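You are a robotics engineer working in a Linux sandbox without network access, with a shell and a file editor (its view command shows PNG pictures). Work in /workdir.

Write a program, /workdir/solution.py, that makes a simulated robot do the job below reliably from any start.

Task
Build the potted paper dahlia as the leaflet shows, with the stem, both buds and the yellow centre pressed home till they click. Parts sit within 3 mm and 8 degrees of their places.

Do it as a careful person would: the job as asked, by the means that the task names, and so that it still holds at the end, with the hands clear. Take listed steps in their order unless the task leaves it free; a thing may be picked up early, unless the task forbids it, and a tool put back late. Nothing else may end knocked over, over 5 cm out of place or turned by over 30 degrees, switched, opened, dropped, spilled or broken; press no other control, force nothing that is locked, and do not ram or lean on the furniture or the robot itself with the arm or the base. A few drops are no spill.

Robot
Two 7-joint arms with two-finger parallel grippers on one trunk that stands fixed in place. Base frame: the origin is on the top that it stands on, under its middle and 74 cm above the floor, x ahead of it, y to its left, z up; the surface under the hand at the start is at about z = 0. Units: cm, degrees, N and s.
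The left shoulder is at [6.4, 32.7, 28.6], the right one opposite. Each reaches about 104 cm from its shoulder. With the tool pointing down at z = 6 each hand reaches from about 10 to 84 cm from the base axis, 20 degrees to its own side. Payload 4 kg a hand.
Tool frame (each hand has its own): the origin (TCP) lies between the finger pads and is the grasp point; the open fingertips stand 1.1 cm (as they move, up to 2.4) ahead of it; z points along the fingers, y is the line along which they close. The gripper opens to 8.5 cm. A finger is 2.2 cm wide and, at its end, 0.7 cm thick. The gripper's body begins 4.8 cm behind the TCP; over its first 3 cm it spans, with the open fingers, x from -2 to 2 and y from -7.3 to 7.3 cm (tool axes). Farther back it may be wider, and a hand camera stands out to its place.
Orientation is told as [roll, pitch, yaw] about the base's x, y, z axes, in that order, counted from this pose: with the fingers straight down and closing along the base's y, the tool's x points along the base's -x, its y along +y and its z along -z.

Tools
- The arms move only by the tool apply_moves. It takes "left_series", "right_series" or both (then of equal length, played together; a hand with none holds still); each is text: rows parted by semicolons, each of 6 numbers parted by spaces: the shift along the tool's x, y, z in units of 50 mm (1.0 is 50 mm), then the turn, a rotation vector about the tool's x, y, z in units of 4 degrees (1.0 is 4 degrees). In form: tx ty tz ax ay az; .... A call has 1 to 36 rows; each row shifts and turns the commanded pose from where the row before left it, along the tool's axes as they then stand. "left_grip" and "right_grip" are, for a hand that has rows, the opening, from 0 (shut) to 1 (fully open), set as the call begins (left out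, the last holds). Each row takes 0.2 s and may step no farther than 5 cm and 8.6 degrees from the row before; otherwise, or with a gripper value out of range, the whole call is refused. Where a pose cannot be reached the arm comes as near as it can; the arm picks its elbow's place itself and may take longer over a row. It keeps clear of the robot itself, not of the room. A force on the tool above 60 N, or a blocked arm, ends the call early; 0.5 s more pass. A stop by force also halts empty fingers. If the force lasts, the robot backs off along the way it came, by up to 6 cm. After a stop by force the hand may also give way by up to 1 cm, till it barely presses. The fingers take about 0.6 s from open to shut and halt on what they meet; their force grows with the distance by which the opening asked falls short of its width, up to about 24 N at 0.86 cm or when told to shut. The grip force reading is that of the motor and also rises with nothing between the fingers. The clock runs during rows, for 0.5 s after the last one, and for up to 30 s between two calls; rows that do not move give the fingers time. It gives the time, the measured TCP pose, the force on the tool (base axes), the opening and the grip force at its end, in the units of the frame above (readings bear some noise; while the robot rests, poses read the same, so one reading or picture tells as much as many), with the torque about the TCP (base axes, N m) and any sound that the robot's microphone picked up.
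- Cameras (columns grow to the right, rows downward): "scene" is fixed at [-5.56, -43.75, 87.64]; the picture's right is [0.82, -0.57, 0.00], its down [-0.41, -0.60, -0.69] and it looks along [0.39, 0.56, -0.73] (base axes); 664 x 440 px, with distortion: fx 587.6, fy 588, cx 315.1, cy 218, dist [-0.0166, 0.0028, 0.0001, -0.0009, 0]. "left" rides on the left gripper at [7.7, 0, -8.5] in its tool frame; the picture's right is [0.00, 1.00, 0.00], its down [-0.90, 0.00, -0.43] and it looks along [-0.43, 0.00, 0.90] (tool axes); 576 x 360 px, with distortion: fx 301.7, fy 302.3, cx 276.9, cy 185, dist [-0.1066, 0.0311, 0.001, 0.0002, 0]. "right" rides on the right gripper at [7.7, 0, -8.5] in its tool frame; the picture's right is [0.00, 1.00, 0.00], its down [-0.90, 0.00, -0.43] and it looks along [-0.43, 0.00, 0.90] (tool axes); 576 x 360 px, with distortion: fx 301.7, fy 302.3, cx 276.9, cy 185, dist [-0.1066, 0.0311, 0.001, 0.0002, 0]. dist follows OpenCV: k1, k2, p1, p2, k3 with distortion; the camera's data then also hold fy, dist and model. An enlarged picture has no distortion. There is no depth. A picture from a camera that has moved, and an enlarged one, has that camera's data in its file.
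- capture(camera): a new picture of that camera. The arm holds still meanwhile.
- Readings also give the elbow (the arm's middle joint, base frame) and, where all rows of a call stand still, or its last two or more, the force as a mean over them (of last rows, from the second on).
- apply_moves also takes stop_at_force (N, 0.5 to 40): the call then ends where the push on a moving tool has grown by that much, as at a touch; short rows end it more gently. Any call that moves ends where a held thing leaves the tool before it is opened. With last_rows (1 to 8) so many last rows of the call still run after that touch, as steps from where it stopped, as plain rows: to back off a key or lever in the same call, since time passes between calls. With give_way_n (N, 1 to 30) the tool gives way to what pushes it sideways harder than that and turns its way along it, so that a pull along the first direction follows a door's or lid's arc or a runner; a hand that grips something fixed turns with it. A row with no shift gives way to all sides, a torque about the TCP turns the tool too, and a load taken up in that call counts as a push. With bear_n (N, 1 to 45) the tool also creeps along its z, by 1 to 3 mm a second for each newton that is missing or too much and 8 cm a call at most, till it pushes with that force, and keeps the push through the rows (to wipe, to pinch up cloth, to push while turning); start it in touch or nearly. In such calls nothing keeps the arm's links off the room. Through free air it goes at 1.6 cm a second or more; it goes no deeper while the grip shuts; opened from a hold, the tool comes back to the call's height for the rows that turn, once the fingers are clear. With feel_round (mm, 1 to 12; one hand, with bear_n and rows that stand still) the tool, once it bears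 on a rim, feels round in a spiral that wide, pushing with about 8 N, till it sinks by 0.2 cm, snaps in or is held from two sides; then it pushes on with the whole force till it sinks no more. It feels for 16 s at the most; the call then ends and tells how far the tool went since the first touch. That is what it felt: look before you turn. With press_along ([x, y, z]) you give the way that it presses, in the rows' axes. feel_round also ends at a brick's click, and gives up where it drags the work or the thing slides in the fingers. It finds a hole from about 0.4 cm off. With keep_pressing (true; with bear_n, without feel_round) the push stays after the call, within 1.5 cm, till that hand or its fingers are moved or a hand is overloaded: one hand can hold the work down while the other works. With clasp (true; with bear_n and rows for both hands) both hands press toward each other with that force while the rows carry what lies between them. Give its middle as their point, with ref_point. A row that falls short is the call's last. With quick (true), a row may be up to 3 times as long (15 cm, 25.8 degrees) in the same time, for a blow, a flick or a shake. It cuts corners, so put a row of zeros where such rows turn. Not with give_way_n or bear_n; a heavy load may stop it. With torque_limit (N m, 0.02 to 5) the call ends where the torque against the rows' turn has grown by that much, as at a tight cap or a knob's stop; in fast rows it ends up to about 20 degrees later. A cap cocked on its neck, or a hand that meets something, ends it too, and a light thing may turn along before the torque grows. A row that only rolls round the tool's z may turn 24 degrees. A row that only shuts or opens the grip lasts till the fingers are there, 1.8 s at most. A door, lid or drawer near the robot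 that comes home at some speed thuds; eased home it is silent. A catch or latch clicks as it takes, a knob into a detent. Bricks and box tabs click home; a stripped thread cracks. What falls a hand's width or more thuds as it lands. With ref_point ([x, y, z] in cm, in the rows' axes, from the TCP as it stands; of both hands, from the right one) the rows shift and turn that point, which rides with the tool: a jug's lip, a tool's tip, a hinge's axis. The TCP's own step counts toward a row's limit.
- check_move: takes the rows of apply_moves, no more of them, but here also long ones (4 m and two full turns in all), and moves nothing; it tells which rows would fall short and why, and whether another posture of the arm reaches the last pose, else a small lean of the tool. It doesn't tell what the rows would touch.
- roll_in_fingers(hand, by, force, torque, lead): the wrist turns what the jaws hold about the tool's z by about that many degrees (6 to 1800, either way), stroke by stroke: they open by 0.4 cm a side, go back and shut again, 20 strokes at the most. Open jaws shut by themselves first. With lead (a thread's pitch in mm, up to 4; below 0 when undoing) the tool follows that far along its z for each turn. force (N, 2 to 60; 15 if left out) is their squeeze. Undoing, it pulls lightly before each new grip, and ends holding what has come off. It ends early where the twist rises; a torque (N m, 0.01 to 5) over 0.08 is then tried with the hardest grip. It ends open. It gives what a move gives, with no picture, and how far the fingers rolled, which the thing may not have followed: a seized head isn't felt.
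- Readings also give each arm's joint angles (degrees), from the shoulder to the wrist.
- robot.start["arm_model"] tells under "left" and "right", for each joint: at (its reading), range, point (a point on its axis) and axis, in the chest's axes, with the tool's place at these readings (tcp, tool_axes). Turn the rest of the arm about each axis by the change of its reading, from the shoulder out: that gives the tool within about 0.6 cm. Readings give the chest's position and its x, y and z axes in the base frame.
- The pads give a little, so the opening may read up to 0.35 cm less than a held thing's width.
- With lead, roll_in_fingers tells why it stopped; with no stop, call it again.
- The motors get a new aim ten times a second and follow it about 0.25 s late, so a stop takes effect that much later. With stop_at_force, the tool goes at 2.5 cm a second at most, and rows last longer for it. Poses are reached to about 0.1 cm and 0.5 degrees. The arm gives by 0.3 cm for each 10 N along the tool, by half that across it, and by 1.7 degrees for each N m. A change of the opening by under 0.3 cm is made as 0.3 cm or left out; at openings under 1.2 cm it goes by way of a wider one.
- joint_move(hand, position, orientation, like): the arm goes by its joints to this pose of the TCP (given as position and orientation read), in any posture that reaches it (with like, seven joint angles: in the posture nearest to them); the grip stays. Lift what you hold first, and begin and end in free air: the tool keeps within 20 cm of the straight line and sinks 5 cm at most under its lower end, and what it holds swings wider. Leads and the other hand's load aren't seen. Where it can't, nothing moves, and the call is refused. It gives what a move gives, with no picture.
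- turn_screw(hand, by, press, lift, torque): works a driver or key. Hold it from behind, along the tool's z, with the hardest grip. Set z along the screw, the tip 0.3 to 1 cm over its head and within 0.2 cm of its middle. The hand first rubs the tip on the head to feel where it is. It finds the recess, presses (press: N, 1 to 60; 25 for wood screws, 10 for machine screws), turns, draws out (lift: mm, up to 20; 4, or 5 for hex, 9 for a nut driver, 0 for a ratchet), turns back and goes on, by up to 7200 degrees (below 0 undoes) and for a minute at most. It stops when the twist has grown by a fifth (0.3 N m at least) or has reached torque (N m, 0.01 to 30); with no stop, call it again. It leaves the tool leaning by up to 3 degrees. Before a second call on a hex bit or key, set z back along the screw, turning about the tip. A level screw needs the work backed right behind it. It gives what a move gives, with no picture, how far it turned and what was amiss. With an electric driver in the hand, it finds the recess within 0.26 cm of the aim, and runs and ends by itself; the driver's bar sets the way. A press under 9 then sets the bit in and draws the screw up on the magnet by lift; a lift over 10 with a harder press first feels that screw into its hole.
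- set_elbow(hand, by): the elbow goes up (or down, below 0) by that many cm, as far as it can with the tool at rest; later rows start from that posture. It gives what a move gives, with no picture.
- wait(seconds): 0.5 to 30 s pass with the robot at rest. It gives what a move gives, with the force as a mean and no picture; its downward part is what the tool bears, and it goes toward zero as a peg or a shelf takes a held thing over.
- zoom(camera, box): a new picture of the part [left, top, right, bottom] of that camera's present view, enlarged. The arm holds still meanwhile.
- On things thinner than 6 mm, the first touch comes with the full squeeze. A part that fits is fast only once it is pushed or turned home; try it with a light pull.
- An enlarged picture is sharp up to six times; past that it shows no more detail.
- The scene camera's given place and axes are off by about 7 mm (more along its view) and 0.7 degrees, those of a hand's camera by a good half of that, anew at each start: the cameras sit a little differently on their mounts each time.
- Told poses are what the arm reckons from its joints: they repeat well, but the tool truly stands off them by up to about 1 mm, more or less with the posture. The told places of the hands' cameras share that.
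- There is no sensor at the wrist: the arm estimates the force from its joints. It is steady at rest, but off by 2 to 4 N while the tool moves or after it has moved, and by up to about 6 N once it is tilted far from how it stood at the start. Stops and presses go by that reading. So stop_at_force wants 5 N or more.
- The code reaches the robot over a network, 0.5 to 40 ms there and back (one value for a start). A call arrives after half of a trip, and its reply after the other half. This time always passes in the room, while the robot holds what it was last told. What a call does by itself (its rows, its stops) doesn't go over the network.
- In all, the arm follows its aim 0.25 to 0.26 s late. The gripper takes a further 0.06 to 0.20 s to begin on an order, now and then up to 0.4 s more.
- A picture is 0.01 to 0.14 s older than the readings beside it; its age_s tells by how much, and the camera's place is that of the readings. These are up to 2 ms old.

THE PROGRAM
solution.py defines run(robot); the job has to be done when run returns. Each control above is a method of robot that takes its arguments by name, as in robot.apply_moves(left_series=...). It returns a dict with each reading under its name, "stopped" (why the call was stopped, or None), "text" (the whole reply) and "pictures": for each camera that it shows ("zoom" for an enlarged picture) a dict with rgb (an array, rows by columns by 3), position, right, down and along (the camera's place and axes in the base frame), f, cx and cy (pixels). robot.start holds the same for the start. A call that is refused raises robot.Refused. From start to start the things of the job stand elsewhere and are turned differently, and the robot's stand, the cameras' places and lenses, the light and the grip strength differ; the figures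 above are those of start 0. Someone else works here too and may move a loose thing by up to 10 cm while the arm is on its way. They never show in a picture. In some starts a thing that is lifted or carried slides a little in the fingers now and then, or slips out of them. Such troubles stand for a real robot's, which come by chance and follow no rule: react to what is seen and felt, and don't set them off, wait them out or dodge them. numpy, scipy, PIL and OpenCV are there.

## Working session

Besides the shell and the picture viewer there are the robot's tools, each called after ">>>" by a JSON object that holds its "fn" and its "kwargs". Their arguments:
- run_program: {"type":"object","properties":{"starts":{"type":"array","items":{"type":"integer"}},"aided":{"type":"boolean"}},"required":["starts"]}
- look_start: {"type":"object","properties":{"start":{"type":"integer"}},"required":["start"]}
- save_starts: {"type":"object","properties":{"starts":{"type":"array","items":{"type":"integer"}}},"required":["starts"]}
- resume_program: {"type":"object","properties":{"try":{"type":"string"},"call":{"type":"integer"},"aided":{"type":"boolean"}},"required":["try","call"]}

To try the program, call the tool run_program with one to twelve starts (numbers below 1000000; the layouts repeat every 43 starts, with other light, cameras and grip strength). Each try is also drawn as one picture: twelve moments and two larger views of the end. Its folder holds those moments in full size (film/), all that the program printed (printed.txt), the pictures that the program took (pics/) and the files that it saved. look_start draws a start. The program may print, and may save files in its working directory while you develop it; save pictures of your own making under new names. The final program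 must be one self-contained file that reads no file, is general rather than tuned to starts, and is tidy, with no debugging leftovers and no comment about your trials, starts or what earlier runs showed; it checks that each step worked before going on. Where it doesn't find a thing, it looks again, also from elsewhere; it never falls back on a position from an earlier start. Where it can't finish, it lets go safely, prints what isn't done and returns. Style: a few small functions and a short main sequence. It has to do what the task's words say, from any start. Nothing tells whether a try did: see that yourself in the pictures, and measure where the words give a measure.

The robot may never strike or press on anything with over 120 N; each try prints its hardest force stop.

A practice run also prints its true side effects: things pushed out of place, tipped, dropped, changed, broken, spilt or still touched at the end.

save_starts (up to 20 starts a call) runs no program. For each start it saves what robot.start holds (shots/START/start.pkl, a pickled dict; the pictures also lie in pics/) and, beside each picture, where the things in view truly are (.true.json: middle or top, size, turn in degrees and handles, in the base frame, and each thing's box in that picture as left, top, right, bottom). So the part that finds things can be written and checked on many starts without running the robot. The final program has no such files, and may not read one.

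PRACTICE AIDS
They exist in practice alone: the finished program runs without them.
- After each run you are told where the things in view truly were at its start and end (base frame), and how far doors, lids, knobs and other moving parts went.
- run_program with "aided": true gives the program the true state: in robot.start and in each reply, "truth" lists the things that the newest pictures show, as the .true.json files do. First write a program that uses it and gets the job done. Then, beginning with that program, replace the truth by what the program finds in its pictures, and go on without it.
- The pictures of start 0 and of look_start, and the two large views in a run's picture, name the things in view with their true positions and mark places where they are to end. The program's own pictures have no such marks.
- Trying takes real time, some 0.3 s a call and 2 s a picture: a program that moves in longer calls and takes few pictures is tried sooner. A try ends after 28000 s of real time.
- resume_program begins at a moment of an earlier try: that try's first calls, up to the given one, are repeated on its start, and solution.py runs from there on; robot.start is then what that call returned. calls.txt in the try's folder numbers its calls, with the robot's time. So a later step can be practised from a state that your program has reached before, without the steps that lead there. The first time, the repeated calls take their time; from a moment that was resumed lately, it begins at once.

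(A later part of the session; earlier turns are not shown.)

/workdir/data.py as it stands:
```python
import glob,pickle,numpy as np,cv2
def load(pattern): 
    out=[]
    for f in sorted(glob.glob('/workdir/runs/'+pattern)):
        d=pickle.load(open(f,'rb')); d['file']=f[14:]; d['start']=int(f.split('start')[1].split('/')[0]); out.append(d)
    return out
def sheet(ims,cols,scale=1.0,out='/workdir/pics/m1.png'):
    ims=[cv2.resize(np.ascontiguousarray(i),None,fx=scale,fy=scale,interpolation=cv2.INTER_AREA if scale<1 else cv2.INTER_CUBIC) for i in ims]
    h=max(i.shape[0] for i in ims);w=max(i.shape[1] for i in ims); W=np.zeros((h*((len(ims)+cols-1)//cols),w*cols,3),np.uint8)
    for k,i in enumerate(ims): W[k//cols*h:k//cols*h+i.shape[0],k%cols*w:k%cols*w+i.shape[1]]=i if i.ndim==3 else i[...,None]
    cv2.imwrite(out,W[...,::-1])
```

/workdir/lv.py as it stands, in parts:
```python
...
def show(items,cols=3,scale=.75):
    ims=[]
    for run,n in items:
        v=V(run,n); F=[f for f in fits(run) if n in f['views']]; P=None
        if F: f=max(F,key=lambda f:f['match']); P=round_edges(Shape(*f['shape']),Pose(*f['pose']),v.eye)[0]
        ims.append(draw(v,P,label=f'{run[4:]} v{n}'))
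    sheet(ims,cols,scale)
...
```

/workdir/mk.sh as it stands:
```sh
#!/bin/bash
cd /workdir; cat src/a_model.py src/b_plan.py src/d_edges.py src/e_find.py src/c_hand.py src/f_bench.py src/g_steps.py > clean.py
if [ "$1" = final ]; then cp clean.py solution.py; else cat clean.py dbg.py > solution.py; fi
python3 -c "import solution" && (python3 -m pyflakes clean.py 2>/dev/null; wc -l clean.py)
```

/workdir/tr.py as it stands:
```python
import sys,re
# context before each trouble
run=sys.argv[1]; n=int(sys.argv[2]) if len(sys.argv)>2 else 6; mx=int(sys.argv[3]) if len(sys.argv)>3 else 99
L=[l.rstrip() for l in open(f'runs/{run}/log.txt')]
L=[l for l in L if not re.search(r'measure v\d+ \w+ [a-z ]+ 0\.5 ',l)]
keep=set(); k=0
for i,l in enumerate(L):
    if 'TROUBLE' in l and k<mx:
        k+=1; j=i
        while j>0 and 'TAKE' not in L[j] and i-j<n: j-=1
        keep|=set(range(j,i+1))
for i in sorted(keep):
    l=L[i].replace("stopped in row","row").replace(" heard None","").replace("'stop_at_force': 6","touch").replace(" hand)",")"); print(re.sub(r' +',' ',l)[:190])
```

>>> {"fn": "run_program", "kwargs": {"starts": [0,1,4,6,8,12,14,18,22,26,30,34], "aided": true}}

```text
start 0: the program ran to its end; ended at 1659 s after 725 calls; force stops 0; side effects: none; picture: runs/050_start0/film.png
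truly, at the start (base frame, cm): plaster-filled pot middle [41.1, 15.5, 3.8], turned -81.0 degrees; leaf ring middle [14.5, 50.9, 0.7], turned 18.0 degrees; large petal ring middle [25.0, -5.3, 1.3], turned -87.0 degrees; medium petal ring middle [45.7, 30.7, 1.6], turned -83.0 degrees; small petal ring middle [29.4, 26.1, 1.6], turned 118.0 degrees; dahlia stem middle [48.8, -11.9, 8.6], turned -81.0 degrees; dahlia bud middle [17.6, 8.4, 0.8], turned -126.0 degrees; dahlia bud middle [41.4, -23.4, 0.8], turned -40.0 degrees; dahlia centre middle [53.3, 4.4, 1.0], turned -155.0 degrees; drilled block middle [48.8, -11.9, 1.4], turned -81.0 degrees; leaflet middle [68.5, 19.8, 13.3], turned -84.0 degrees; dye tub middle [74.0, -21.0, 2.7], turned -80.0 degrees; dye tub middle [72.0, -26.5, 2.7], turned -115.0 degrees
truly, at the end (base frame, cm): plaster-filled pot middle [41.1, 15.5, 3.8], turned -81.0 degrees; large petal ring middle [41.0, 15.5, 17.2], turned -145.0 degrees; medium petal ring middle [41.1, 15.5, 18.8], turned 125.0 degrees; small petal ring middle [34.7, 4.7, 1.7], turned 137.0 degrees; dahlia stem middle [41.1, 15.5, 13.3], turned -81.0 degrees; dahlia centre middle [53.3, 4.4, 1.0], turned -155.0 degrees
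the bud does not click home
dropped on purpose
the fingers missed the large ring
the medium ring is no longer where it was
dropped on purpose
the small ring is no longer where it was
the small ring is no longer where it was
the small ring is no longer where it was
the small ring is no longer where it was
the small ring is no longer where it was
the small ring is no longer where it was

start 1: the program ran to its end; ended at 1344 s after 598 calls; force stops 0; side effects: none; picture: runs/050_start1/film.png
truly, at the start (base frame, cm): plaster-filled pot middle [28.8, -5.4, 3.8], turned 57.0 degrees; leaf ring middle [47.4, 39.8, 0.7], turned 97.0 degrees; large petal ring middle [22.1, -36.5, 1.3], turned -95.0 degrees; medium petal ring middle [39.2, 18.2, 1.6], turned -6.0 degrees; small petal ring middle [15.4, 6.8, 1.6], turned 116.0 degrees; dahlia stem middle [42.5, -25.0, 8.6], turned -90.0 degrees; dahlia bud middle [53.7, -1.4, 0.8], turned 102.0 degrees; dahlia bud middle [50.9, -19.2, 0.8], turned 9.0 degrees; dahlia centre middle [46.8, -2.3, 1.0], turned 64.0 degrees; leaflet middle [67.4, 4.4, 13.3], turned -92.0 degrees; dye tub middle [72.0, -41.5, 2.7], turned -115.0 degrees; plaster tub middle [73.0, -53.0, 4.0], turned -90.0 degrees; drilled block middle [42.5, -25.0, 1.4], turned -90.0 degrees; dye tub middle [74.0, -36.0, 2.7], turned -80.0 degrees; dye tub middle [67.0, -63.0, 2.7], turned -70.0 degrees; dye tub middle [75.0, -61.5, 2.7], turned -85.0 degrees
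truly, at the end (base frame, cm): plaster-filled pot middle [28.8, -5.4, 3.8], turned 57.0 degrees; leaf ring middle [28.9, -5.0, 15.2], turned 84.0 degrees; large petal ring middle [28.8, -5.5, 17.2], turned -108.0 degrees; medium petal ring middle [28.9, -5.5, 18.8], turned -23.0 degrees; small petal ring middle [28.8, -5.4, 20.2], turned -81.0 degrees; dahlia stem middle [28.8, -5.4, 13.3], turned -137.0 degrees; dahlia bud middle [27.2, -7.9, 8.8], turned -90.0 degrees; dahlia bud middle [30.5, -2.9, 8.8], turned 33.0 degrees; dahlia centre middle [46.4, -3.1, 1.0], turned 116.0 degrees
dropped on purpose
the fingers missed the leaf ring
the fingers missed the leaf ring
dropped on purpose
dropped on purpose

start 4: the program ran to its end; ended at 892 s after 424 calls; force stops 0; side effects: none; picture: runs/050_start4/film.png
truly, at the start (base frame, cm): plaster-filled pot middle [35.4, 11.1, 3.8], turned -146.0 degrees; leaf ring middle [22.7, 31.2, 0.7], turned 87.0 degrees; large petal ring middle [17.2, -14.9, 1.3], turned 165.0 degrees; medium petal ring middle [19.0, 2.2, 1.6], turned 10.0 degrees; small petal ring middle [39.6, 27.6, 1.6], turned -175.0 degrees; dahlia stem middle [39.6, -15.5, 8.6], turned -86.0 degrees; dahlia bud middle [37.9, -3.5, 0.8], turned -11.0 degrees; dahlia bud middle [35.5, -32.7, 0.8], turned 40.0 degrees; dahlia centre middle [46.2, -1.0, 1.0], turned -47.0 degrees; drilled block middle [39.6, -15.5, 1.4], turned -86.0 degrees; leaflet middle [66.4, -4.0, 13.3], turned -90.0 degrees
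truly, at the end (base frame, cm): plaster-filled pot middle [35.4, 11.0, 3.8], turned -146.0 degrees; leaf ring middle [35.5, 11.4, 15.2], turned 76.0 degrees; large petal ring middle [51.5, -5.9, 2.0], turned -65.0 degrees; medium petal ring middle [19.0, 2.2, 1.6], turned 10.0 degrees; small petal ring middle [39.6, 27.6, 1.6], turned -175.0 degrees; dahlia stem middle [35.4, 11.0, 13.3], turned -41.0 degrees; dahlia bud middle [37.9, 12.7, 8.8], turned 58.0 degrees; dahlia bud middle [32.9, 9.3, 8.8], turned -151.0 degrees; dahlia centre middle [51.6, -2.0, 1.0], turned -31.0 degrees
the fingers missed the leaf ring
dropped on purpose
the fingers missed the large ring
the large ring slipped out of the fingers
the fingers missed the large ring
the fingers missed the large ring
the fingers missed the large ring

start 6: the program ran to its end; ended at 1232 s after 558 calls; force stops 0; side effects: none; picture: runs/050_start6/film.png
truly, at the start (base frame, cm): plaster-filled pot middle [34.8, -4.0, 3.8], turned 176.0 degrees; leaf ring middle [29.0, 24.3, 0.7], turned -40.0 degrees; large petal ring middle [32.6, -20.5, 1.3], turned -93.0 degrees; medium petal ring middle [13.7, -2.8, 1.6], turned -77.0 degrees; small petal ring middle [48.0, 9.5, 1.6], turned -129.0 degrees; dahlia stem middle [47.3, -16.5, 8.6], turned -95.0 degrees; dahlia bud middle [16.6, -19.2, 0.8], turned -149.0 degrees; dahlia bud middle [48.2, -36.7, 0.8], turned -135.0 degrees; dahlia centre middle [40.6, 4.9, 1.0], turned -14.0 degrees; leaflet middle [64.9, 0.0, 13.3], turned -90.0 degrees; drilled block middle [47.3, -16.5, 1.4], turned -95.0 degrees
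truly, at the end (base frame, cm): plaster-filled pot middle [34.8, -4.0, 3.8], turned 176.0 degrees; leaf ring middle [34.9, -3.6, 15.2], turned 71.0 degrees; large petal ring middle [34.8, -3.9, 17.2], turned 60.0 degrees; medium petal ring middle [34.8, -3.9, 18.8], turned 98.0 degrees; small petal ring middle [34.8, -4.0, 20.2], turned -28.0 degrees; dahlia stem middle [34.8, -4.0, 13.3], turned -65.0 degrees; dahlia centre middle [22.1, 8.9, 1.0], turned -84.0 degrees
dropped on purpose
no hand can bring the large ring to its place
no hand can bring the large ring to its place
dropped on purpose
dropped on purpose
something is in the way of the fingers at the small ring

start 8: the program ran to its end; ended at 685 s after 306 calls; force stops 0; side effects: none; picture: runs/050_start8/film.png
truly, at the start (base frame, cm): plaster-filled pot middle [38.3, 8.5, 3.8], turned 149.0 degrees; leaf ring middle [43.6, 31.1, 0.7], turned -123.0 degrees; large petal ring middle [21.8, -12.7, 1.3], turned 20.0 degrees; medium petal ring middle [23.9, 28.7, 1.6], turned 89.0 degrees; small petal ring middle [22.8, 11.2, 1.6], turned -47.0 degrees; dahlia stem middle [52.4, -1.2, 8.6], turned -84.0 degrees; dahlia bud middle [52.3, 13.1, 0.8], turned -61.0 degrees; dahlia bud middle [46.8, -11.3, 0.8], turned 135.0 degrees; dahlia centre middle [15.5, 2.6, 1.0], turned -56.0 degrees; drilled block middle [52.4, -1.2, 1.4], turned -84.0 degrees; leaflet middle [68.5, 5.6, 13.3], turned -88.0 degrees; dye tub middle [72.0, -26.5, 2.7], turned -115.0 degrees; dye tub middle [74.0, -21.0, 2.7], turned -80.0 degrees
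truly, at the end (base frame, cm): plaster-filled pot middle [38.3, 8.5, 3.8], turned 150.0 degrees; leaf ring middle [38.7, 8.5, 15.2], turned 0.0 degrees; large petal ring middle [38.3, 8.4, 17.2], turned -74.0 degrees; medium petal ring middle [38.2, 8.6, 18.8], turned 173.0 degrees; small petal ring middle [38.3, 8.5, 20.2], turned 14.0 degrees; dahlia stem middle [38.3, 8.5, 13.3], turned -157.0 degrees; dahlia bud middle [35.7, 10.1, 8.8], turned 162.0 degrees; dahlia bud middle [40.9, 7.0, 8.8], turned -46.0 degrees; dahlia centre middle [15.5, 2.6, 1.0], turned -56.0 degrees
dropped on purpose
dropped on purpose

start 12: the program ran to its end; ended at 1116 s after 458 calls; force stops 0; side effects: none; picture: runs/050_start12/film.png
truly, at the start (base frame, cm): plaster-filled pot middle [25.5, 24.0, 3.8], turned -129.0 degrees; leaf ring middle [52.7, 47.7, 0.7], turned -83.0 degrees; large petal ring middle [16.6, -17.1, 1.3], turned -118.0 degrees; medium petal ring middle [46.4, 29.7, 1.6], turned 12.0 degrees; small petal ring middle [49.9, 9.0, 1.6], turned -102.0 degrees; dahlia stem middle [43.0, -6.1, 8.6], turned -58.0 degrees; dahlia bud middle [41.5, 17.6, 0.8], turned 139.0 degrees; dahlia bud middle [37.4, -5.4, 0.8], turned 40.0 degrees; drilled block middle [43.0, -6.1, 1.4], turned -58.0 degrees; leaflet middle [67.3, 15.3, 13.3], turned -93.0 degrees; ribbon reel middle [63.5, 61.5, 1.1], turned -90.0 degrees; crepe fold middle [72.0, 60.0, 1.8], turned -89.0 degrees; crepe fold middle [72.0, 60.0, 0.6], turned -94.0 degrees; ribbon reel middle [61.5, 68.5, 1.1], turned -90.0 degrees; ribbon reel middle [56.0, 74.0, 1.1], turned -90.0 degrees
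truly, at the end (base frame, cm): plaster-filled pot middle [25.6, 24.0, 3.8], turned -129.0 degrees; leaf ring middle [52.7, 47.7, 0.7], turned -83.0 degrees; large petal ring middle [16.6, -17.1, 1.3], turned -118.0 degrees; medium petal ring middle [46.4, 29.7, 1.6], turned 12.0 degrees; small petal ring middle [49.9, 9.0, 1.6], turned -102.0 degrees; dahlia stem middle [25.6, 24.0, 13.3], turned -13.0 degrees; dahlia bud middle [27.4, 26.3, 8.8], turned 88.0 degrees; dahlia bud middle [21.4, 21.3, 8.3], turned 54.0 degrees; dahlia centre middle [34.1, 8.9, 1.0], turned -81.0 degrees
the bud does not click home
the bud is no longer where it was
the bud is no longer where it was
the bud is no longer where it was
the bud is no longer where it was
the bud is no longer where it was

start 14: the program ran to its end; ended at 616 s after 335 calls; force stops 0; side effects: none; picture: runs/050_start14/film.png
truly, at the start (base frame, cm): plaster-filled pot middle [17.6, 11.1, 3.8], turned 11.0 degrees; leaf ring middle [29.6, 48.1, 0.7], turned -1.0 degrees; large petal ring middle [19.2, -15.8, 1.3], turned -156.0 degrees; medium petal ring middle [25.6, 28.4, 1.6], turned -141.0 degrees; small petal ring middle [43.4, 33.8, 1.6], turned 167.0 degrees; dahlia stem middle [37.0, -13.3, 8.6], turned -102.0 degrees; dahlia bud middle [50.5, -19.4, 0.8], turned 6.0 degrees; dahlia bud middle [51.9, -11.9, 0.8], turned 28.0 degrees; dahlia centre middle [28.8, 7.9, 1.0], turned -37.0 degrees; drilled block middle [37.0, -13.3, 1.4], turned -102.0 degrees; leaflet middle [66.0, 16.0, 13.3], turned -93.0 degrees
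truly, at the end (base frame, cm): plaster-filled pot middle [17.6, 11.2, 3.8], turned 11.0 degrees; leaf ring middle [17.6, 10.8, 15.2], turned -91.0 degrees; large petal ring middle [17.5, 11.3, 17.2], turned 159.0 degrees; medium petal ring middle [17.7, 11.1, 18.8], turned -55.0 degrees; small petal ring middle [17.6, 11.2, 20.2], turned 169.0 degrees; dahlia stem middle [17.6, 11.2, 13.3], turned -42.0 degrees; dahlia bud middle [20.6, 11.8, 8.8], turned 45.0 degrees; dahlia bud middle [14.7, 10.7, 8.8], turned -137.0 degrees; dahlia centre middle [34.4, 6.0, 1.0], turned 99.0 degrees
dropped on purpose

start 18: the program ran to its end; ended at 1373 s after 574 calls; force stops 0; side effects: none; picture: runs/050_start18/film.png
truly, at the start (base frame, cm): plaster-filled pot middle [32.7, 8.1, 3.8], turned 80.0 degrees; leaf ring middle [43.0, 40.2, 0.7], turned 1.0 degrees; large petal ring middle [19.7, -13.6, 1.3], turned -68.0 degrees; medium petal ring middle [23.0, 29.4, 1.6], turned -8.0 degrees; small petal ring middle [18.8, 17.6, 1.6], turned -15.0 degrees; dahlia stem middle [43.7, -14.5, 8.6], turned -82.0 degrees; dahlia bud middle [48.9, 16.8, 0.8], turned 28.0 degrees; dahlia bud middle [47.7, 10.6, 0.8], turned 147.0 degrees; dahlia centre middle [32.0, 28.3, 1.0], turned 76.0 degrees; drilled block middle [43.7, -14.5, 1.4], turned -82.0 degrees; leaflet middle [69.0, 11.8, 13.3], turned -91.0 degrees; ribbon reel middle [63.5, 61.5, 1.1], turned -90.0 degrees
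truly, at the end (base frame, cm): plaster-filled pot middle [32.7, 8.2, 3.8], turned 80.0 degrees; leaf ring middle [32.8, 8.6, 15.2], turned 78.0 degrees; large petal ring middle [32.8, 8.3, 17.2], turned 53.0 degrees; medium petal ring middle [32.6, 8.2, 18.8], turned 126.0 degrees; small petal ring middle [25.7, 17.6, 1.7], turned 104.0 degrees; dahlia stem middle [32.7, 8.2, 13.3], turned -38.0 degrees; dahlia bud middle [33.2, 11.1, 8.8], turned 45.0 degrees; dahlia bud middle [32.2, 5.2, 8.8], turned -54.0 degrees; dahlia centre middle [32.0, 28.3, 1.0], turned 76.0 degrees
dropped on purpose
dropped on purpose
dropped on purpose
no hand can bring the small ring to its place
no hand can bring the small ring to its place
no hand can bring the small ring to its place
no hand can bring the small ring to its place
no hand can bring the small ring to its place

start 22: the program ran to its end; ended at 1412 s after 613 calls; force stops 0; side effects: none; picture: runs/050_start22/film.png
truly, at the start (base frame, cm): plaster-filled pot middle [27.5, -0.1, 3.8], turned 176.0 degrees; leaf ring middle [32.2, 47.9, 0.7], turned -130.0 degrees; large petal ring middle [27.9, -20.8, 1.3], turned -143.0 degrees; medium petal ring middle [37.5, 25.4, 1.6], turned 172.0 degrees; small petal ring middle [18.7, 15.7, 1.6], turned -35.0 degrees; dahlia stem middle [46.8, -16.1, 8.6], turned -85.0 degrees; dahlia bud middle [42.3, -27.4, 0.8], turned -78.0 degrees; dahlia bud middle [51.5, -5.7, 0.8], turned 37.0 degrees; dahlia centre middle [13.7, 0.1, 1.0], turned 11.0 degrees; leaflet middle [69.5, 2.2, 13.3], turned -94.0 degrees; drilled block middle [46.8, -16.1, 1.4], turned -85.0 degrees
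truly, at the end (base frame, cm): plaster-filled pot middle [27.4, -0.1, 3.8], turned 176.0 degrees; leaf ring middle [27.1, 0.0, 15.2], turned 173.0 degrees; large petal ring middle [27.5, -0.1, 17.2], turned -3.0 degrees; medium petal ring middle [27.5, 0.1, 18.8], turned 69.0 degrees; small petal ring middle [27.5, -0.1, 20.2], turned 136.0 degrees; dahlia stem middle [27.4, -0.1, 13.3], turned -161.0 degrees; dahlia bud middle [30.4, -0.3, 8.8], turned 16.0 degrees; dahlia bud middle [24.4, 0.1, 8.8], turned -170.0 degrees
the right arm did not get where it was to go
the right arm did not get where it was to go
dropped on purpose
no hand can bring the leaf ring to its place
the large ring is no longer where it was
dropped on purpose
dropped on purpose
dropped on purpose

start 26: the program ran to its end; ended at 1406 s after 672 calls; force stops 0; side effects: none; picture: runs/050_start26/film.png
truly, at the start (base frame, cm): plaster-filled pot middle [25.7, 9.4, 3.8], turned -72.0 degrees; leaf ring middle [16.4, 49.4, 0.7], turned -87.0 degrees; large petal ring middle [18.9, -10.9, 1.3], turned 19.0 degrees; medium petal ring middle [31.9, 26.2, 1.6], turned -105.0 degrees; small petal ring middle [13.0, 22.2, 1.6], turned -78.0 degrees; dahlia stem middle [35.7, -9.4, 8.6], turned -91.0 degrees; dahlia bud middle [39.7, 9.7, 0.8], turned 138.0 degrees; dahlia bud middle [36.6, -23.6, 0.8], turned -138.0 degrees; dahlia centre middle [46.4, 0.1, 1.0], turned -152.0 degrees; drilled block middle [35.7, -9.4, 1.4], turned -91.0 degrees; leaflet middle [60.3, 4.8, 13.3], turned -92.0 degrees; dye tub middle [69.0, -21.0, 2.7], turned -80.0 degrees
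truly, at the end (base frame, cm): plaster-filled pot middle [25.7, 9.4, 3.8], turned -72.0 degrees; leaf ring middle [25.3, 9.3, 15.2], turned -170.0 degrees; large petal ring middle [25.8, 9.3, 17.2], turned -22.0 degrees; medium petal ring middle [38.5, 27.4, 1.6], turned 155.0 degrees; small petal ring middle [13.0, 22.2, 1.6], turned -78.0 degrees; dahlia stem middle [25.7, 9.4, 13.3], turned -17.0 degrees; dahlia bud middle [24.8, 12.2, 8.8], turned 75.0 degrees; dahlia bud middle [26.7, 6.5, 8.8], turned -34.0 degrees; dahlia centre middle [41.2, -5.6, 1.0], turned -68.0 degrees
the centre is no longer where it was
dropped on purpose
no hand can bring the leaf ring to its place
the leaf ring slipped out of the fingers
the fingers missed the leaf ring
the leaf ring slipped out of the fingers
dropped on purpose
no hand can bring the medium ring to its place
the fingers missed the medium ring
the medium ring slipped out of the fingers
the fingers missed the medium ring
the medium ring slipped out of the fingers

start 30: the program ran to its end; ended at 1647 s after 608 calls; force stops 0; side effects: none; picture: runs/050_start30/film.png
truly, at the start (base frame, cm): plaster-filled pot middle [37.8, 7.5, 3.8], turned -173.0 degrees; leaf ring middle [24.5, 47.2, 0.7], turned 85.0 degrees; large petal ring middle [26.1, -16.8, 1.3], turned 140.0 degrees; medium petal ring middle [41.6, 28.4, 1.6], turned 138.0 degrees; small petal ring middle [23.4, 20.9, 1.6], turned -163.0 degrees; dahlia stem middle [46.5, -10.0, 8.6], turned -87.0 degrees; dahlia bud middle [50.7, 10.9, 0.8], turned 162.0 degrees; dahlia bud middle [21.2, -1.5, 0.8], turned 99.0 degrees; dahlia centre middle [27.1, 13.4, 1.0], turned -80.0 degrees; drilled block middle [46.5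, -10.0, 1.4], turned -87.0 degrees; leaflet middle [67.0, 9.7, 13.3], turned -85.0 degrees; dye tub middle [74.0, -21.0, 2.7], turned -80.0 degrees; dye tub middle [72.0, -26.5, 2.7], turned -115.0 degrees
truly, at the end (base frame, cm): plaster-filled pot middle [37.8, 7.5, 3.8], turned -173.0 degrees; leaf ring middle [38.0, 7.8, 15.2], turned 66.0 degrees; large petal ring middle [37.9, 7.5, 17.2], turned -52.0 degrees; medium petal ring middle [37.4, 9.0, 21.8], turned -157.0 degrees; dahlia stem middle [37.8, 7.5, 13.3], turned -89.0 degrees; dahlia bud middle [40.8, 7.9, 8.8], turned -36.0 degrees; dahlia centre middle [27.1, 13.4, 1.0], turned -80.0 degrees
dropped on purpose
dropped on purpose
the medium ring is nowhere to be seen
the medium ring is nowhere to be seen
the medium ring is nowhere to be seen
the medium ring is nowhere to be seen
the medium ring is nowhere to be seen

start 34: the program ran to its end; ended at 1390 s after 583 calls; force stops 0; side effects: none; picture: runs/050_start34/film.png
truly, at the start (base frame, cm): plaster-filled pot middle [36.2, 9.1, 3.8], turned -149.0 degrees; leaf ring middle [27.0, 48.0, 0.7], turned -113.0 degrees; large petal ring middle [24.7, -17.6, 1.3], turned -34.0 degrees; medium petal ring middle [47.3, 26.4, 1.6], turned 89.0 degrees; small petal ring middle [19.0, 18.6, 1.6], turned -95.0 degrees; dahlia stem middle [40.3, -12.3, 8.6], turned -97.0 degrees; dahlia bud middle [52.6, 7.2, 0.8], turned -37.0 degrees; dahlia bud middle [21.8, 7.4, 0.8], turned 96.0 degrees; dahlia centre middle [47.0, -5.4, 1.0], turned 57.0 degrees; drilled block middle [40.3, -12.3, 1.4], turned -97.0 degrees; leaflet middle [67.6, 7.2, 13.3], turned -89.0 degrees; dye tub middle [72.0, -26.5, 2.7], turned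 -115.0 degrees; dye tub middle [74.0, -21.0, 2.7], turned -80.0 degrees
truly, at the end (base frame, cm): plaster-filled pot middle [36.2, 9.1, 3.8], turned -149.0 degrees; leaf ring middle [36.3, 9.5, 15.2], turned 69.0 degrees; large petal ring middle [36.3, 9.2, 17.2], turned 84.0 degrees; medium petal ring middle [36.3, 9.0, 18.8], turned -54.0 degrees; small petal ring middle [29.9, 11.9, 1.8], turned 57.0 degrees; dahlia stem middle [36.2, 9.1, 13.3], turned 12.0 degrees; dahlia bud middle [33.7, 7.6, 8.8], turned -120.0 degrees; dahlia bud middle [38.8, 10.7, 8.8], turned 74.0 degrees; dahlia centre middle [47.2, -5.5, 1.0], turned -12.0 degrees
the fingers missed the leaf ring
dropped on purpose
dropped on purpose
dropped on purpose
no hand can bring the small ring to its place
no hand can bring the small ring to its place
no hand can bring the small ring to its place
no hand can bring the small ring to its place
no hand can bring the small ring to its place
```

```bash
cd /workdir && ./mk.sh; python3 tr.py 050_start12 16 2; echo; python3 tr.py 050_start0 16 1; grep -A3 "does not click" runs/050_start0/log.txt | head -3; grep "IN PLACE" -B4 runs/050_start0/log.txt | head -8 | cut -c1-200; echo; python3 tr.py 050_start4 8 1; echo;  python3 tr.py 050_start34 8 1; echo; python3 tr.py 050_start22 8 2
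```

```text
1240 clean.py
[134 241] TAKE bud -1 cost 4.0 width 2.45 lean 50 (37.8 -8.3 2.7)
[138 252] measure v60 right bud 0.3 q 0.45 mid (37.38 -5.48 0.80) tilt 79 az 97 ERR (-0.02 -0.08 0.00) tilt 80 yaw 40.0
[140 254] measure v61 right bud 0.15 q 0.44 mid (37.36 -5.50 0.79) tilt 79 az 97 ERR (-0.04 -0.10 -0.01) tilt 80 yaw 40.0
[145 260] squeezed gap 2.29 force 20.7
[148 265] grip v62 bud q 0.41 F 20.4 gap 2.29 at (-0.42 0.00 1.76) lean (52.2 -1.2) tilt 81 TRUE (1.40 0.06 2.83) tilt 80 err (-0.16 -0.02 0.21)
[150 281] carried cost 0.5 (23.6 20.0 11.7)
[153 284] seat v63 q 0.50 (23.64 21.45 5.70) moved (-0.01 -0.19 0.00)
[154 284] grip v64 bud q 0.40 F 20.6 gap 2.29 at (-0.42 -0.01 1.76) lean (51.9 -0.9) tilt 0 TRUE (1.27 0.09 2.88) tilt 1 err (-0.03 -0.06 0.18)
[156 289] right {touch} (23.62 19.84 13.31) F (0 0 2) gap 2.32 | row 9 (right): FORCE
[160 292] seat v65 q 0.50 (23.64 21.41 5.70) moved (-0.00 -0.04 0.00)
[161 292] grip v66 bud q 0.42 F 22.8 gap 2.32 at (-0.42 -0.01 1.76) lean (51.4 -0.9) tilt 0 TRUE (1.24 0.05 2.90) tilt 0 err (-0.02 -0.02 0.17)
[163 296] right {touch} (23.60 19.85 13.32) F (2 0 0) gap 2.32 | row 10 (right): FORCE
[164 313] right {'bear_n': 8, 'feel_round': 5} (24.14 19.55 12.87) F (1 3 8) gap 2.32 | None
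[166 318] right {'bear_n': 8} (24.32 19.46 12.87) F (2 -1 7) gap 2.32 | None
[167 319] entered (0.59 -0.48 1.19)
[171 327] TROUBLE build_in the bud does not click home
[225 467] TAKE bud -1 cost 20.5 width 2.45 lean 95 (15.8 29.2 2.7)
[228 480] measure v95 right bud 0.3 q 0.11 mid (16.49 27.88 0.80) tilt 79 az -88 ERR (-4.91 6.58 -7.50) tilt 79 yaw 54.0
[228 480] TROUBLE take the bud is no longer where it was

[107 197] TAKE bud 1 cost 7.2 width 2.45 lean -76 (19.2 9.6 2.7)
[111 220] measure v48 left bud 0.3 q 0.47 mid (17.72 8.53 0.79) tilt 79 az -127 ERR (0.12 0.13 -0.01) tilt 79 yaw -126.0
[113 221] measure v49 left bud 0.15 q 0.48 mid (17.66 8.45 0.77) tilt 79 az -127 ERR (0.06 0.05 -0.03) tilt 79 yaw -126.0
[118 227] squeezed gap 2.4 force 14.0
[121 231] grip v50 bud q 0.55 F 14.1 gap 2.4 at (0.08 0.02 1.55) lean (-76.6 -1.8) tilt 79 TRUE (-2.16 0.08 2.08) tilt 80 err (0.20 0.01 -0.04)
[122 231] REFUSED joint_move it found no way there; nothing moved left (41 20 39) (-41 32 -30 98 -50 96 130)
[125 247] carried cost 1.0 (41.0 19.9 11.2)
[128 251] seat v51 q 0.16 (40.51 18.67 5.70) moved (-0.08 0.20 0.00)
[129 251] grip v52 bud q 0.15 F 4.8 gap 2.16 at (0.08 0.02 1.55) lean (-76.6 -1.8) tilt 0 TRUE (0.41 -0.21 -0.44) tilt 76 err (-2.38 0.30 2.48)
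[131 255] entered (0.07 -0.01 0.81)
[132 256] left {} (40.99 20.12 12.03) F (-3 -0 -1) gap 3.12 heard thud, thud | None
[135 263] TROUBLE build_in the bud does not click home
[135  263] TROUBLE build_in the bud does not click home
[142  277] pot v54 (41.15 15.23 0.00) (-0.18 0.98 0.00) q 0.41
[143  277] measure v55 left leaf ring 0.5 q 0.55 mid (14.19 50.29 0.65) tilt 0 az -180 ERR (-0.31 -0.61 -0.05) tilt 0 yaw 18.0
[146  277] measure v58 left small ring 0.5 q 0.47 mid (29.31 25.77 1.60) tilt 0 az -180 ERR (-0.09 -0.33 0.00) tilt 0 yaw 118.0
[147  277] measure v59 left centre 0.5 q 0.43 mid (53.36 4.12 1.05) tilt 84 az -155 ERR (0.06 -0.28 0.05) tilt 84 yaw -155.0
[150  286] measure v61 left bud 0.5 q 0.20 mid (41.78 26.53 0.80) tilt 79 az -164 ERR (0.78 0.73 -0.00) tilt 80 yaw 24.0
[160  310] measure v64 left bud 0.2 q 0.34 mid (40.57 18.15 9.16) tilt 0 az -180 ERR (-1.03 5.65 0.36) tilt 0 yaw -39.0
[162  312] IN PLACE None
--
[507 1063] measure v166 left centre 0.5 q 0.43 mid (53.34 4.10 1.05) tilt 84 az -156 ERR (0.04 -0.30 0.05) tilt 84 yaw -155.0
[513 1078] measure v169 right small ring 0.5 q 0.20 mid (34.31 4.65 1.60) tilt 0 az -180 ERR (-0.39 -0.05 -0.10) tilt 48 yaw 137.0

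[181 304] TAKE leaf ring -1 cost 0.5 width 1.8 lean -0 (22.8 30.6 2.9)
[185 332] measure v64 right leaf ring 0.3 q 0.44 mid (22.69 30.84 0.67) tilt 0 az -180 ERR (-0.01 -0.36 -0.03) tilt 0 yaw 87.0
[187 333] measure v65 right leaf ring 0.15 q 0.38 mid (22.73 30.85 0.76) tilt 0 az -180 ERR (-0.07 1.65 0.06) tilt 0 yaw 87.0
[191 339] TROUBLE take the fingers missed the leaf ring

[136 250] TAKE leaf ring 1 cost 2.2 width 1.8 lean -16 (27.4 47.9 3.1)
[139 261] measure v55 left leaf ring 0.3 q 0.48 mid (27.20 48.36 0.67) tilt 0 az -180 ERR (0.20 0.36 -0.03) tilt 0 yaw -113.0
[141 262] measure v56 left leaf ring 0.15 q 0.45 mid (27.18 48.37 0.70) tilt 0 az -180 ERR (0.18 0.37 0.00) tilt 0 yaw -113.0
[144 267] left {touch} (26.91 48.41 3.17) F (-1 -1 1) gap 2.39 | row 8 (left): FORCE
[146 268] TROUBLE take the fingers missed the leaf ring

[151 302] TAKE bud -1 cost 14.5 width 2.45 lean 50 (19.8 28.1 2.7)
[154 320] TROUBLE take the right arm did not get where it was to go
[175 364] TAKE bud -1 cost 12.3 width 2.45 lean 40 (19.6 27.4 2.6)
[177 379] TROUBLE take the right arm did not get where it was to go
```

```bash
cd /workdir && cat > t34.py <<'E'
import re,glob,collections,numpy as np
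st=collections.defaultdict(list); Q=collections.defaultdict(list)
for f in sorted(glob.glob('runs/0[345][0-9]_*/log.txt')):
    if int(f[5:8])<36: continue
    cur=None
    for l in open(f):
        m=re.search(r'TAKE (\w+).* lean (\S+)',l)
        if m: cur=dict(k=m[1],lean=int(m[2]),seats=0,feel=0,f=f[5:-8],g0=None)
        if not cur: continue
        if '] seat v' in l: cur['seats']+=1
        if 'feel_round' in l: cur['feel']+=1
        m=re.search(r'grip v\d+ .* q (\S+) F (\S+) gap (\S+)',l)
        if m:
            cur['g0']=cur['g0'] or (float(m[2]),float(m[3])); Q[cur['k']].append((float(m[1]),float(m[2])/cur['g0'][0],float(m[3])-cur['g0'][1],f[5:-8],l[:5]))
        if 'entered' in l or 'does not go in' in l:
            st[cur['k'],cur['lean'] if cur['k']=='bud' else 0].append((cur['seats'],cur['feel'],cur['f'],l[11:].strip()))
for k,v in sorted(st.items()):
    print(k,len(v),[x for x in v if x[0]>1])
for k,v in Q.items():
    q=np.array([x[0] for x in v]); print(k,len(q),np.percentile(q,[2,10,50]).round(2),[(a,round(b,1),round(c,2),d,e) for a,b,c,d,e in v if a<.26 or abs(c)>.1])
E
python3 t34.py
```

```text
('bud', -76) 30 []
('bud', -68) 79 []
('bud', 24) 1 []
('bud', 32) 6 []
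('bud', 40) 5 []
('bud', 50) 7 [(2, 1, '050_start12', 'entered (0.59 -0.48 1.19)')]
('bud', 60) 2 [(2, 0, '048_start3040', 'entered (-0.06 0.01 0.66)')]
('centre', 0) 48 [(2, 1, '038_start69', 'entered (0.36 -0.23 0.45)'), (2, 1, '041_start1068', 'entered (0.30 0.21 0.54)'), (2, 1, '042_start2085', 'entered (-0.34 -0.13 0.26)'), (2, 1, '042_start2097', 'entered (0.14 0.29 0.57)'), (2, 1, '048_start3024', 'entered (0.31 -0.34 0.44)'), (2, 1, '048_start3048', 'entered (-0.39 0.15 0.54)')]
('large', 0) 69 [(4, 0, '038_start66', 'TROUBLE enter the large ring does not go in')]
('leaf', 0) 72 [(4, 1, '042_start2085', 'entered (0.02 0.18 0.50)')]
('medium', 0) 57 [(4, 0, '038_start64', 'entered (-0.08 -0.01 0.38)')]
('small', 0) 67 [(4, 0, '039_start3', 'TROUBLE enter the small ring does not go in'), (3, 0, '039_start3', 'entered (0.09 0.14 0.65)'), (2, 0, '039_start6', 'entered (0.12 0.21 0.43)'), (4, 0, '039_start8', 'TROUBLE enter the small ring does not go in'), (4, 0, '042_start2085', 'TROUBLE enter the small ring does not go in'), (4, 0, '042_start2085', 'TROUBLE enter the small ring does not go in')]
('stem', 0) 83 []
stem 175 [0.28 0.4  0.45] [(0.24, 1.0, 0.0, '039_start7', '[167 '), (0.23, 1.0, 0.0, '039_start7', '[234 '), (0.24, 1.0, 0.0, '039_start7', '[303 ')]
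bud 263 [0.39 0.44 0.49] [(0.15, 0.3, -0.24, '050_start0', '[129 ')]
leaf 155 [0.31 0.33 0.37] [(0.35, 1.0, -0.12, '049_start8', '[ 80 ')]
large 152 [0.37 0.39 0.43] [(0.38, 1.0, -0.1, '038_start74', '[208 ')]
medium 140 [0.35 0.36 0.4 ] [(0.37, 0.9, -0.14, '038_start74', '[239 ')]
small 164 [0.32 0.36 0.39] [(0.48, 1.4, 0.13, '039_start3', '[223 '), (0.46, 1.3, 0.13, '039_start3', '[237 '), (0.48, 1.3, 0.13, '039_start3', '[317 '), (0.46, 1.4, 0.13, '039_start3', '[331 '), (0.43, 0.8, -0.12, '039_start8', '[170 '), (0.41, 0.8, -0.12, '039_start8', '[184 '), (0.42, 0.8, -0.12, '039_start8', '[198 '), (0.37, 0.7, -0.16, '040_start2', '[509 ')]
centre 102 [0.17 0.19 0.42] [(0.23, 1.0, 0.0, '038_start64', '[328 '), (0.19, 1.0, 0.0, '038_start64', '[336 '), (0.17, 1.0, -0.08, '038_start69', '[332 '), (0.18, 1.0, -0.08, '038_start69', '[339 '), (0.21, 1.0, 0.0, '041_start1068', '[366 '), (0.21, 1.0, 0.0, '041_start1068', '[372 '), (0.22, 1.0, 0.0, '041_start1068', '[379 '), (0.18, 1.0, 0.0, '042_start2085', '[588 '), (0.19, 1.0, 0.0, '042_start2085', '[596 '), (0.19, 1.0, 0.0, '042_start2085', '[603 '), (0.21, 1.0, 0.0, '042_start2097', '[404 '), (0.17, 1.0, -0.05, '042_start2097', '[412 '), (0.18, 1.0, -0.05, '042_start2097', '[419 '), (0.17, 1.0, -0.08, '048_start3024', '[306 '), (0.15, 1.0, 0.0, '048_start3048', '[289 '), (0.17, 1.0, 0.0, '048_start3048', '[295 '), (0.16, 1.0, 0.0, '048_start3048', '[302 ')]
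```

```bash
cd /workdir && for r in 048_start3024 048_start3048 042_start2097 041_start1068 038_start69; do tac runs/$r/log.txt | sed '/TAKE centre/q' | tac | grep -E "TAKE|measure|grip v|seat v|entered" | cut -c1-150| head -7; done; A=""; for r in 048_start3024 048_start3048 042_start2097 041_start1068 048_start3012; do n=$(grep "grip v.*centre" runs/$r/log.txt | tail -1 | sed 's/.*grip v\([0-9]*\).*/\1/'); m=$(grep "measure v.*centre 0.15" runs/$r/log.txt | tail -1 | sed 's/.*measure v\([0-9]*\).*/\1/'); A="$A $r $m $n"; done; python3 - $A <<'E'
from lv import *
a=sys.argv[1:]; show([(a[i],int(a[i+k])) for k in (1,2) for i in range(0,len(a),3)],5,.55)
E
```

```text
[281  517] TAKE centre 1 cost 9.1 width 2.2 lean -78 (32.7 4.8 2.8)
[284  526] measure v89 left centre 0.3 q 0.45 mid (34.10 5.79 1.05) tilt 84 az 24
[286  528] measure v90 left centre 0.15 q 0.44 mid (34.10 5.78 1.05) tilt 84 az 24
[293  537] grip v91 centre q 0.48 F 23.2 gap 2.2 at (-0.61 0.01 1.83) lean (-77.0 0.1) tilt 83
[298  546] seat v92 q 0.37 (17.57 11.20 20.00) moved (-0.10 0.02 0.00) 
[299  546] grip v93 centre q 0.42 F 23.3 gap 2.16 at (-0.63 0.01 1.74) lean (-76.0 0.0) tilt 1
[305  552] seat v94 q 0.36 (17.58 11.18 20.00) moved (0.01 -0.02 0.00) 
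[276  541] TAKE centre 1 cost 1.6 width 2.2 lean -78 (47.6 24.4 2.8)
[280  566] measure v77 left centre 0.3 q 0.46 mid (46.18 23.80 1.05) tilt 84 az -159
[282  567] measure v78 left centre 0.15 q 0.44 mid (46.13 23.81 1.04) tilt 84 az -158
[289  577] grip v79 centre q 0.15 F 37.7 gap 2.11 at (-0.44 -0.04 1.78) lean (-78.0 0.0) tilt 84
[294  592] seat v80 q 0.35 (40.71 3.24 20.00) moved (0.03 0.05 0.00) 
[295  592] grip v81 centre q 0.17 F 38.1 gap 2.11 at (-0.44 -0.04 1.78) lean (-78.0 0.0) tilt 0
[301  598] seat v82 q 0.35 (40.69 3.21 20.00) moved (-0.02 -0.03 0.00) 
[392  663] TAKE centre -1 cost 1.9 width 2.2 lean -78 (54.3 -9.9 2.8)
[395  669] measure v126 right centre 0.3 q 0.50 mid (54.31 -11.57 1.03) tilt 84 az -89
[397  670] measure v127 right centre 0.15 q 0.49 mid (54.35 -11.67 1.06) tilt 84 az -89
[404  679] grip v128 centre q 0.21 F 22.7 gap 2.16 at (-0.48 -0.01 1.78) lean (-78.0 0.0) tilt 84
[411  690] seat v129 q 0.36 (13.56 18.70 20.00) moved (0.02 -0.08 0.00) 
[412  690] grip v130 centre q 0.17 F 22.0 gap 2.11 at (-0.48 -0.01 1.78) lean (-78.0 0.0) tilt 0
[418  696] seat v131 q 0.37 (13.59 18.69 20.00) moved (0.03 -0.01 0.00) 
[354  604] TAKE centre -1 cost 8.8 width 2.2 lean -78 (56.1 -22.9 2.8)
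[357  610] measure v120 right centre 0.3 q 0.44 mid (54.43 -22.94 1.07) tilt 84 az 180
[359  611] measure v121 right centre 0.15 q 0.43 mid (54.41 -22.91 1.10) tilt 84 az -180
[366  620] grip v122 centre q 0.21 F 40.2 gap 2.11 at (-0.54 0.00 1.77) lean (-78.0 0.0) tilt 84
[371  633] seat v123 q 0.34 (35.88 -1.30 20.00) moved (-0.15 -0.00 0.00) 
[372  633] grip v124 centre q 0.21 F 39.9 gap 2.11 at (-0.54 0.00 1.77) lean (-78.0 0.0) tilt 0
[378  640] seat v125 q 0.35 (35.89 -1.31 20.00) moved (0.01 -0.01 0.00) 
[313  628] TAKE centre 1 cost 0.8 width 2.2 lean -70 (47.4 38.5 2.7)
[317  648] measure v89 left centre 0.3 q 0.48 mid (48.13 37.22 1.07) tilt 84 az -64 ERR (-0.07 0.12 0.07) tilt 84 yaw -153.0
[319  649] measure v90 left centre 0.15 q 0.47 mid (48.15 37.23 1.08) tilt 84 az -65 ERR (-0.05 0.13 0.08) tilt 84 yaw -153.0
[326  658] grip v91 centre q 0.47 F 28.9 gap 2.16 at (-0.64 0.03 1.74) lean (-70.1 -1.1) tilt 84 TRUE (-1.42 0.11 2.09) tilt 84 err (0.03 -0.07 -0.07)
[331  676] seat v92 q 0.34 (25.76 9.34 20.00) moved (0.13 -0.08 0.00) ERR (0.06 -0.06) tilt 0
[332  676] grip v93 centre q 0.17 F 28.1 gap 2.08 at (-0.64 0.03 1.74) lean (-70.1 -1.1) tilt 0 TRUE (-1.65 0.32 1.96) tilt 16 err (0.26 -0.28 0.06)
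[338  682] seat v94 q 0.34 (25.73 9.34 20.00) moved (-0.03 -0.01 0.00) ERR (0.03 -0.06) tilt 0
```

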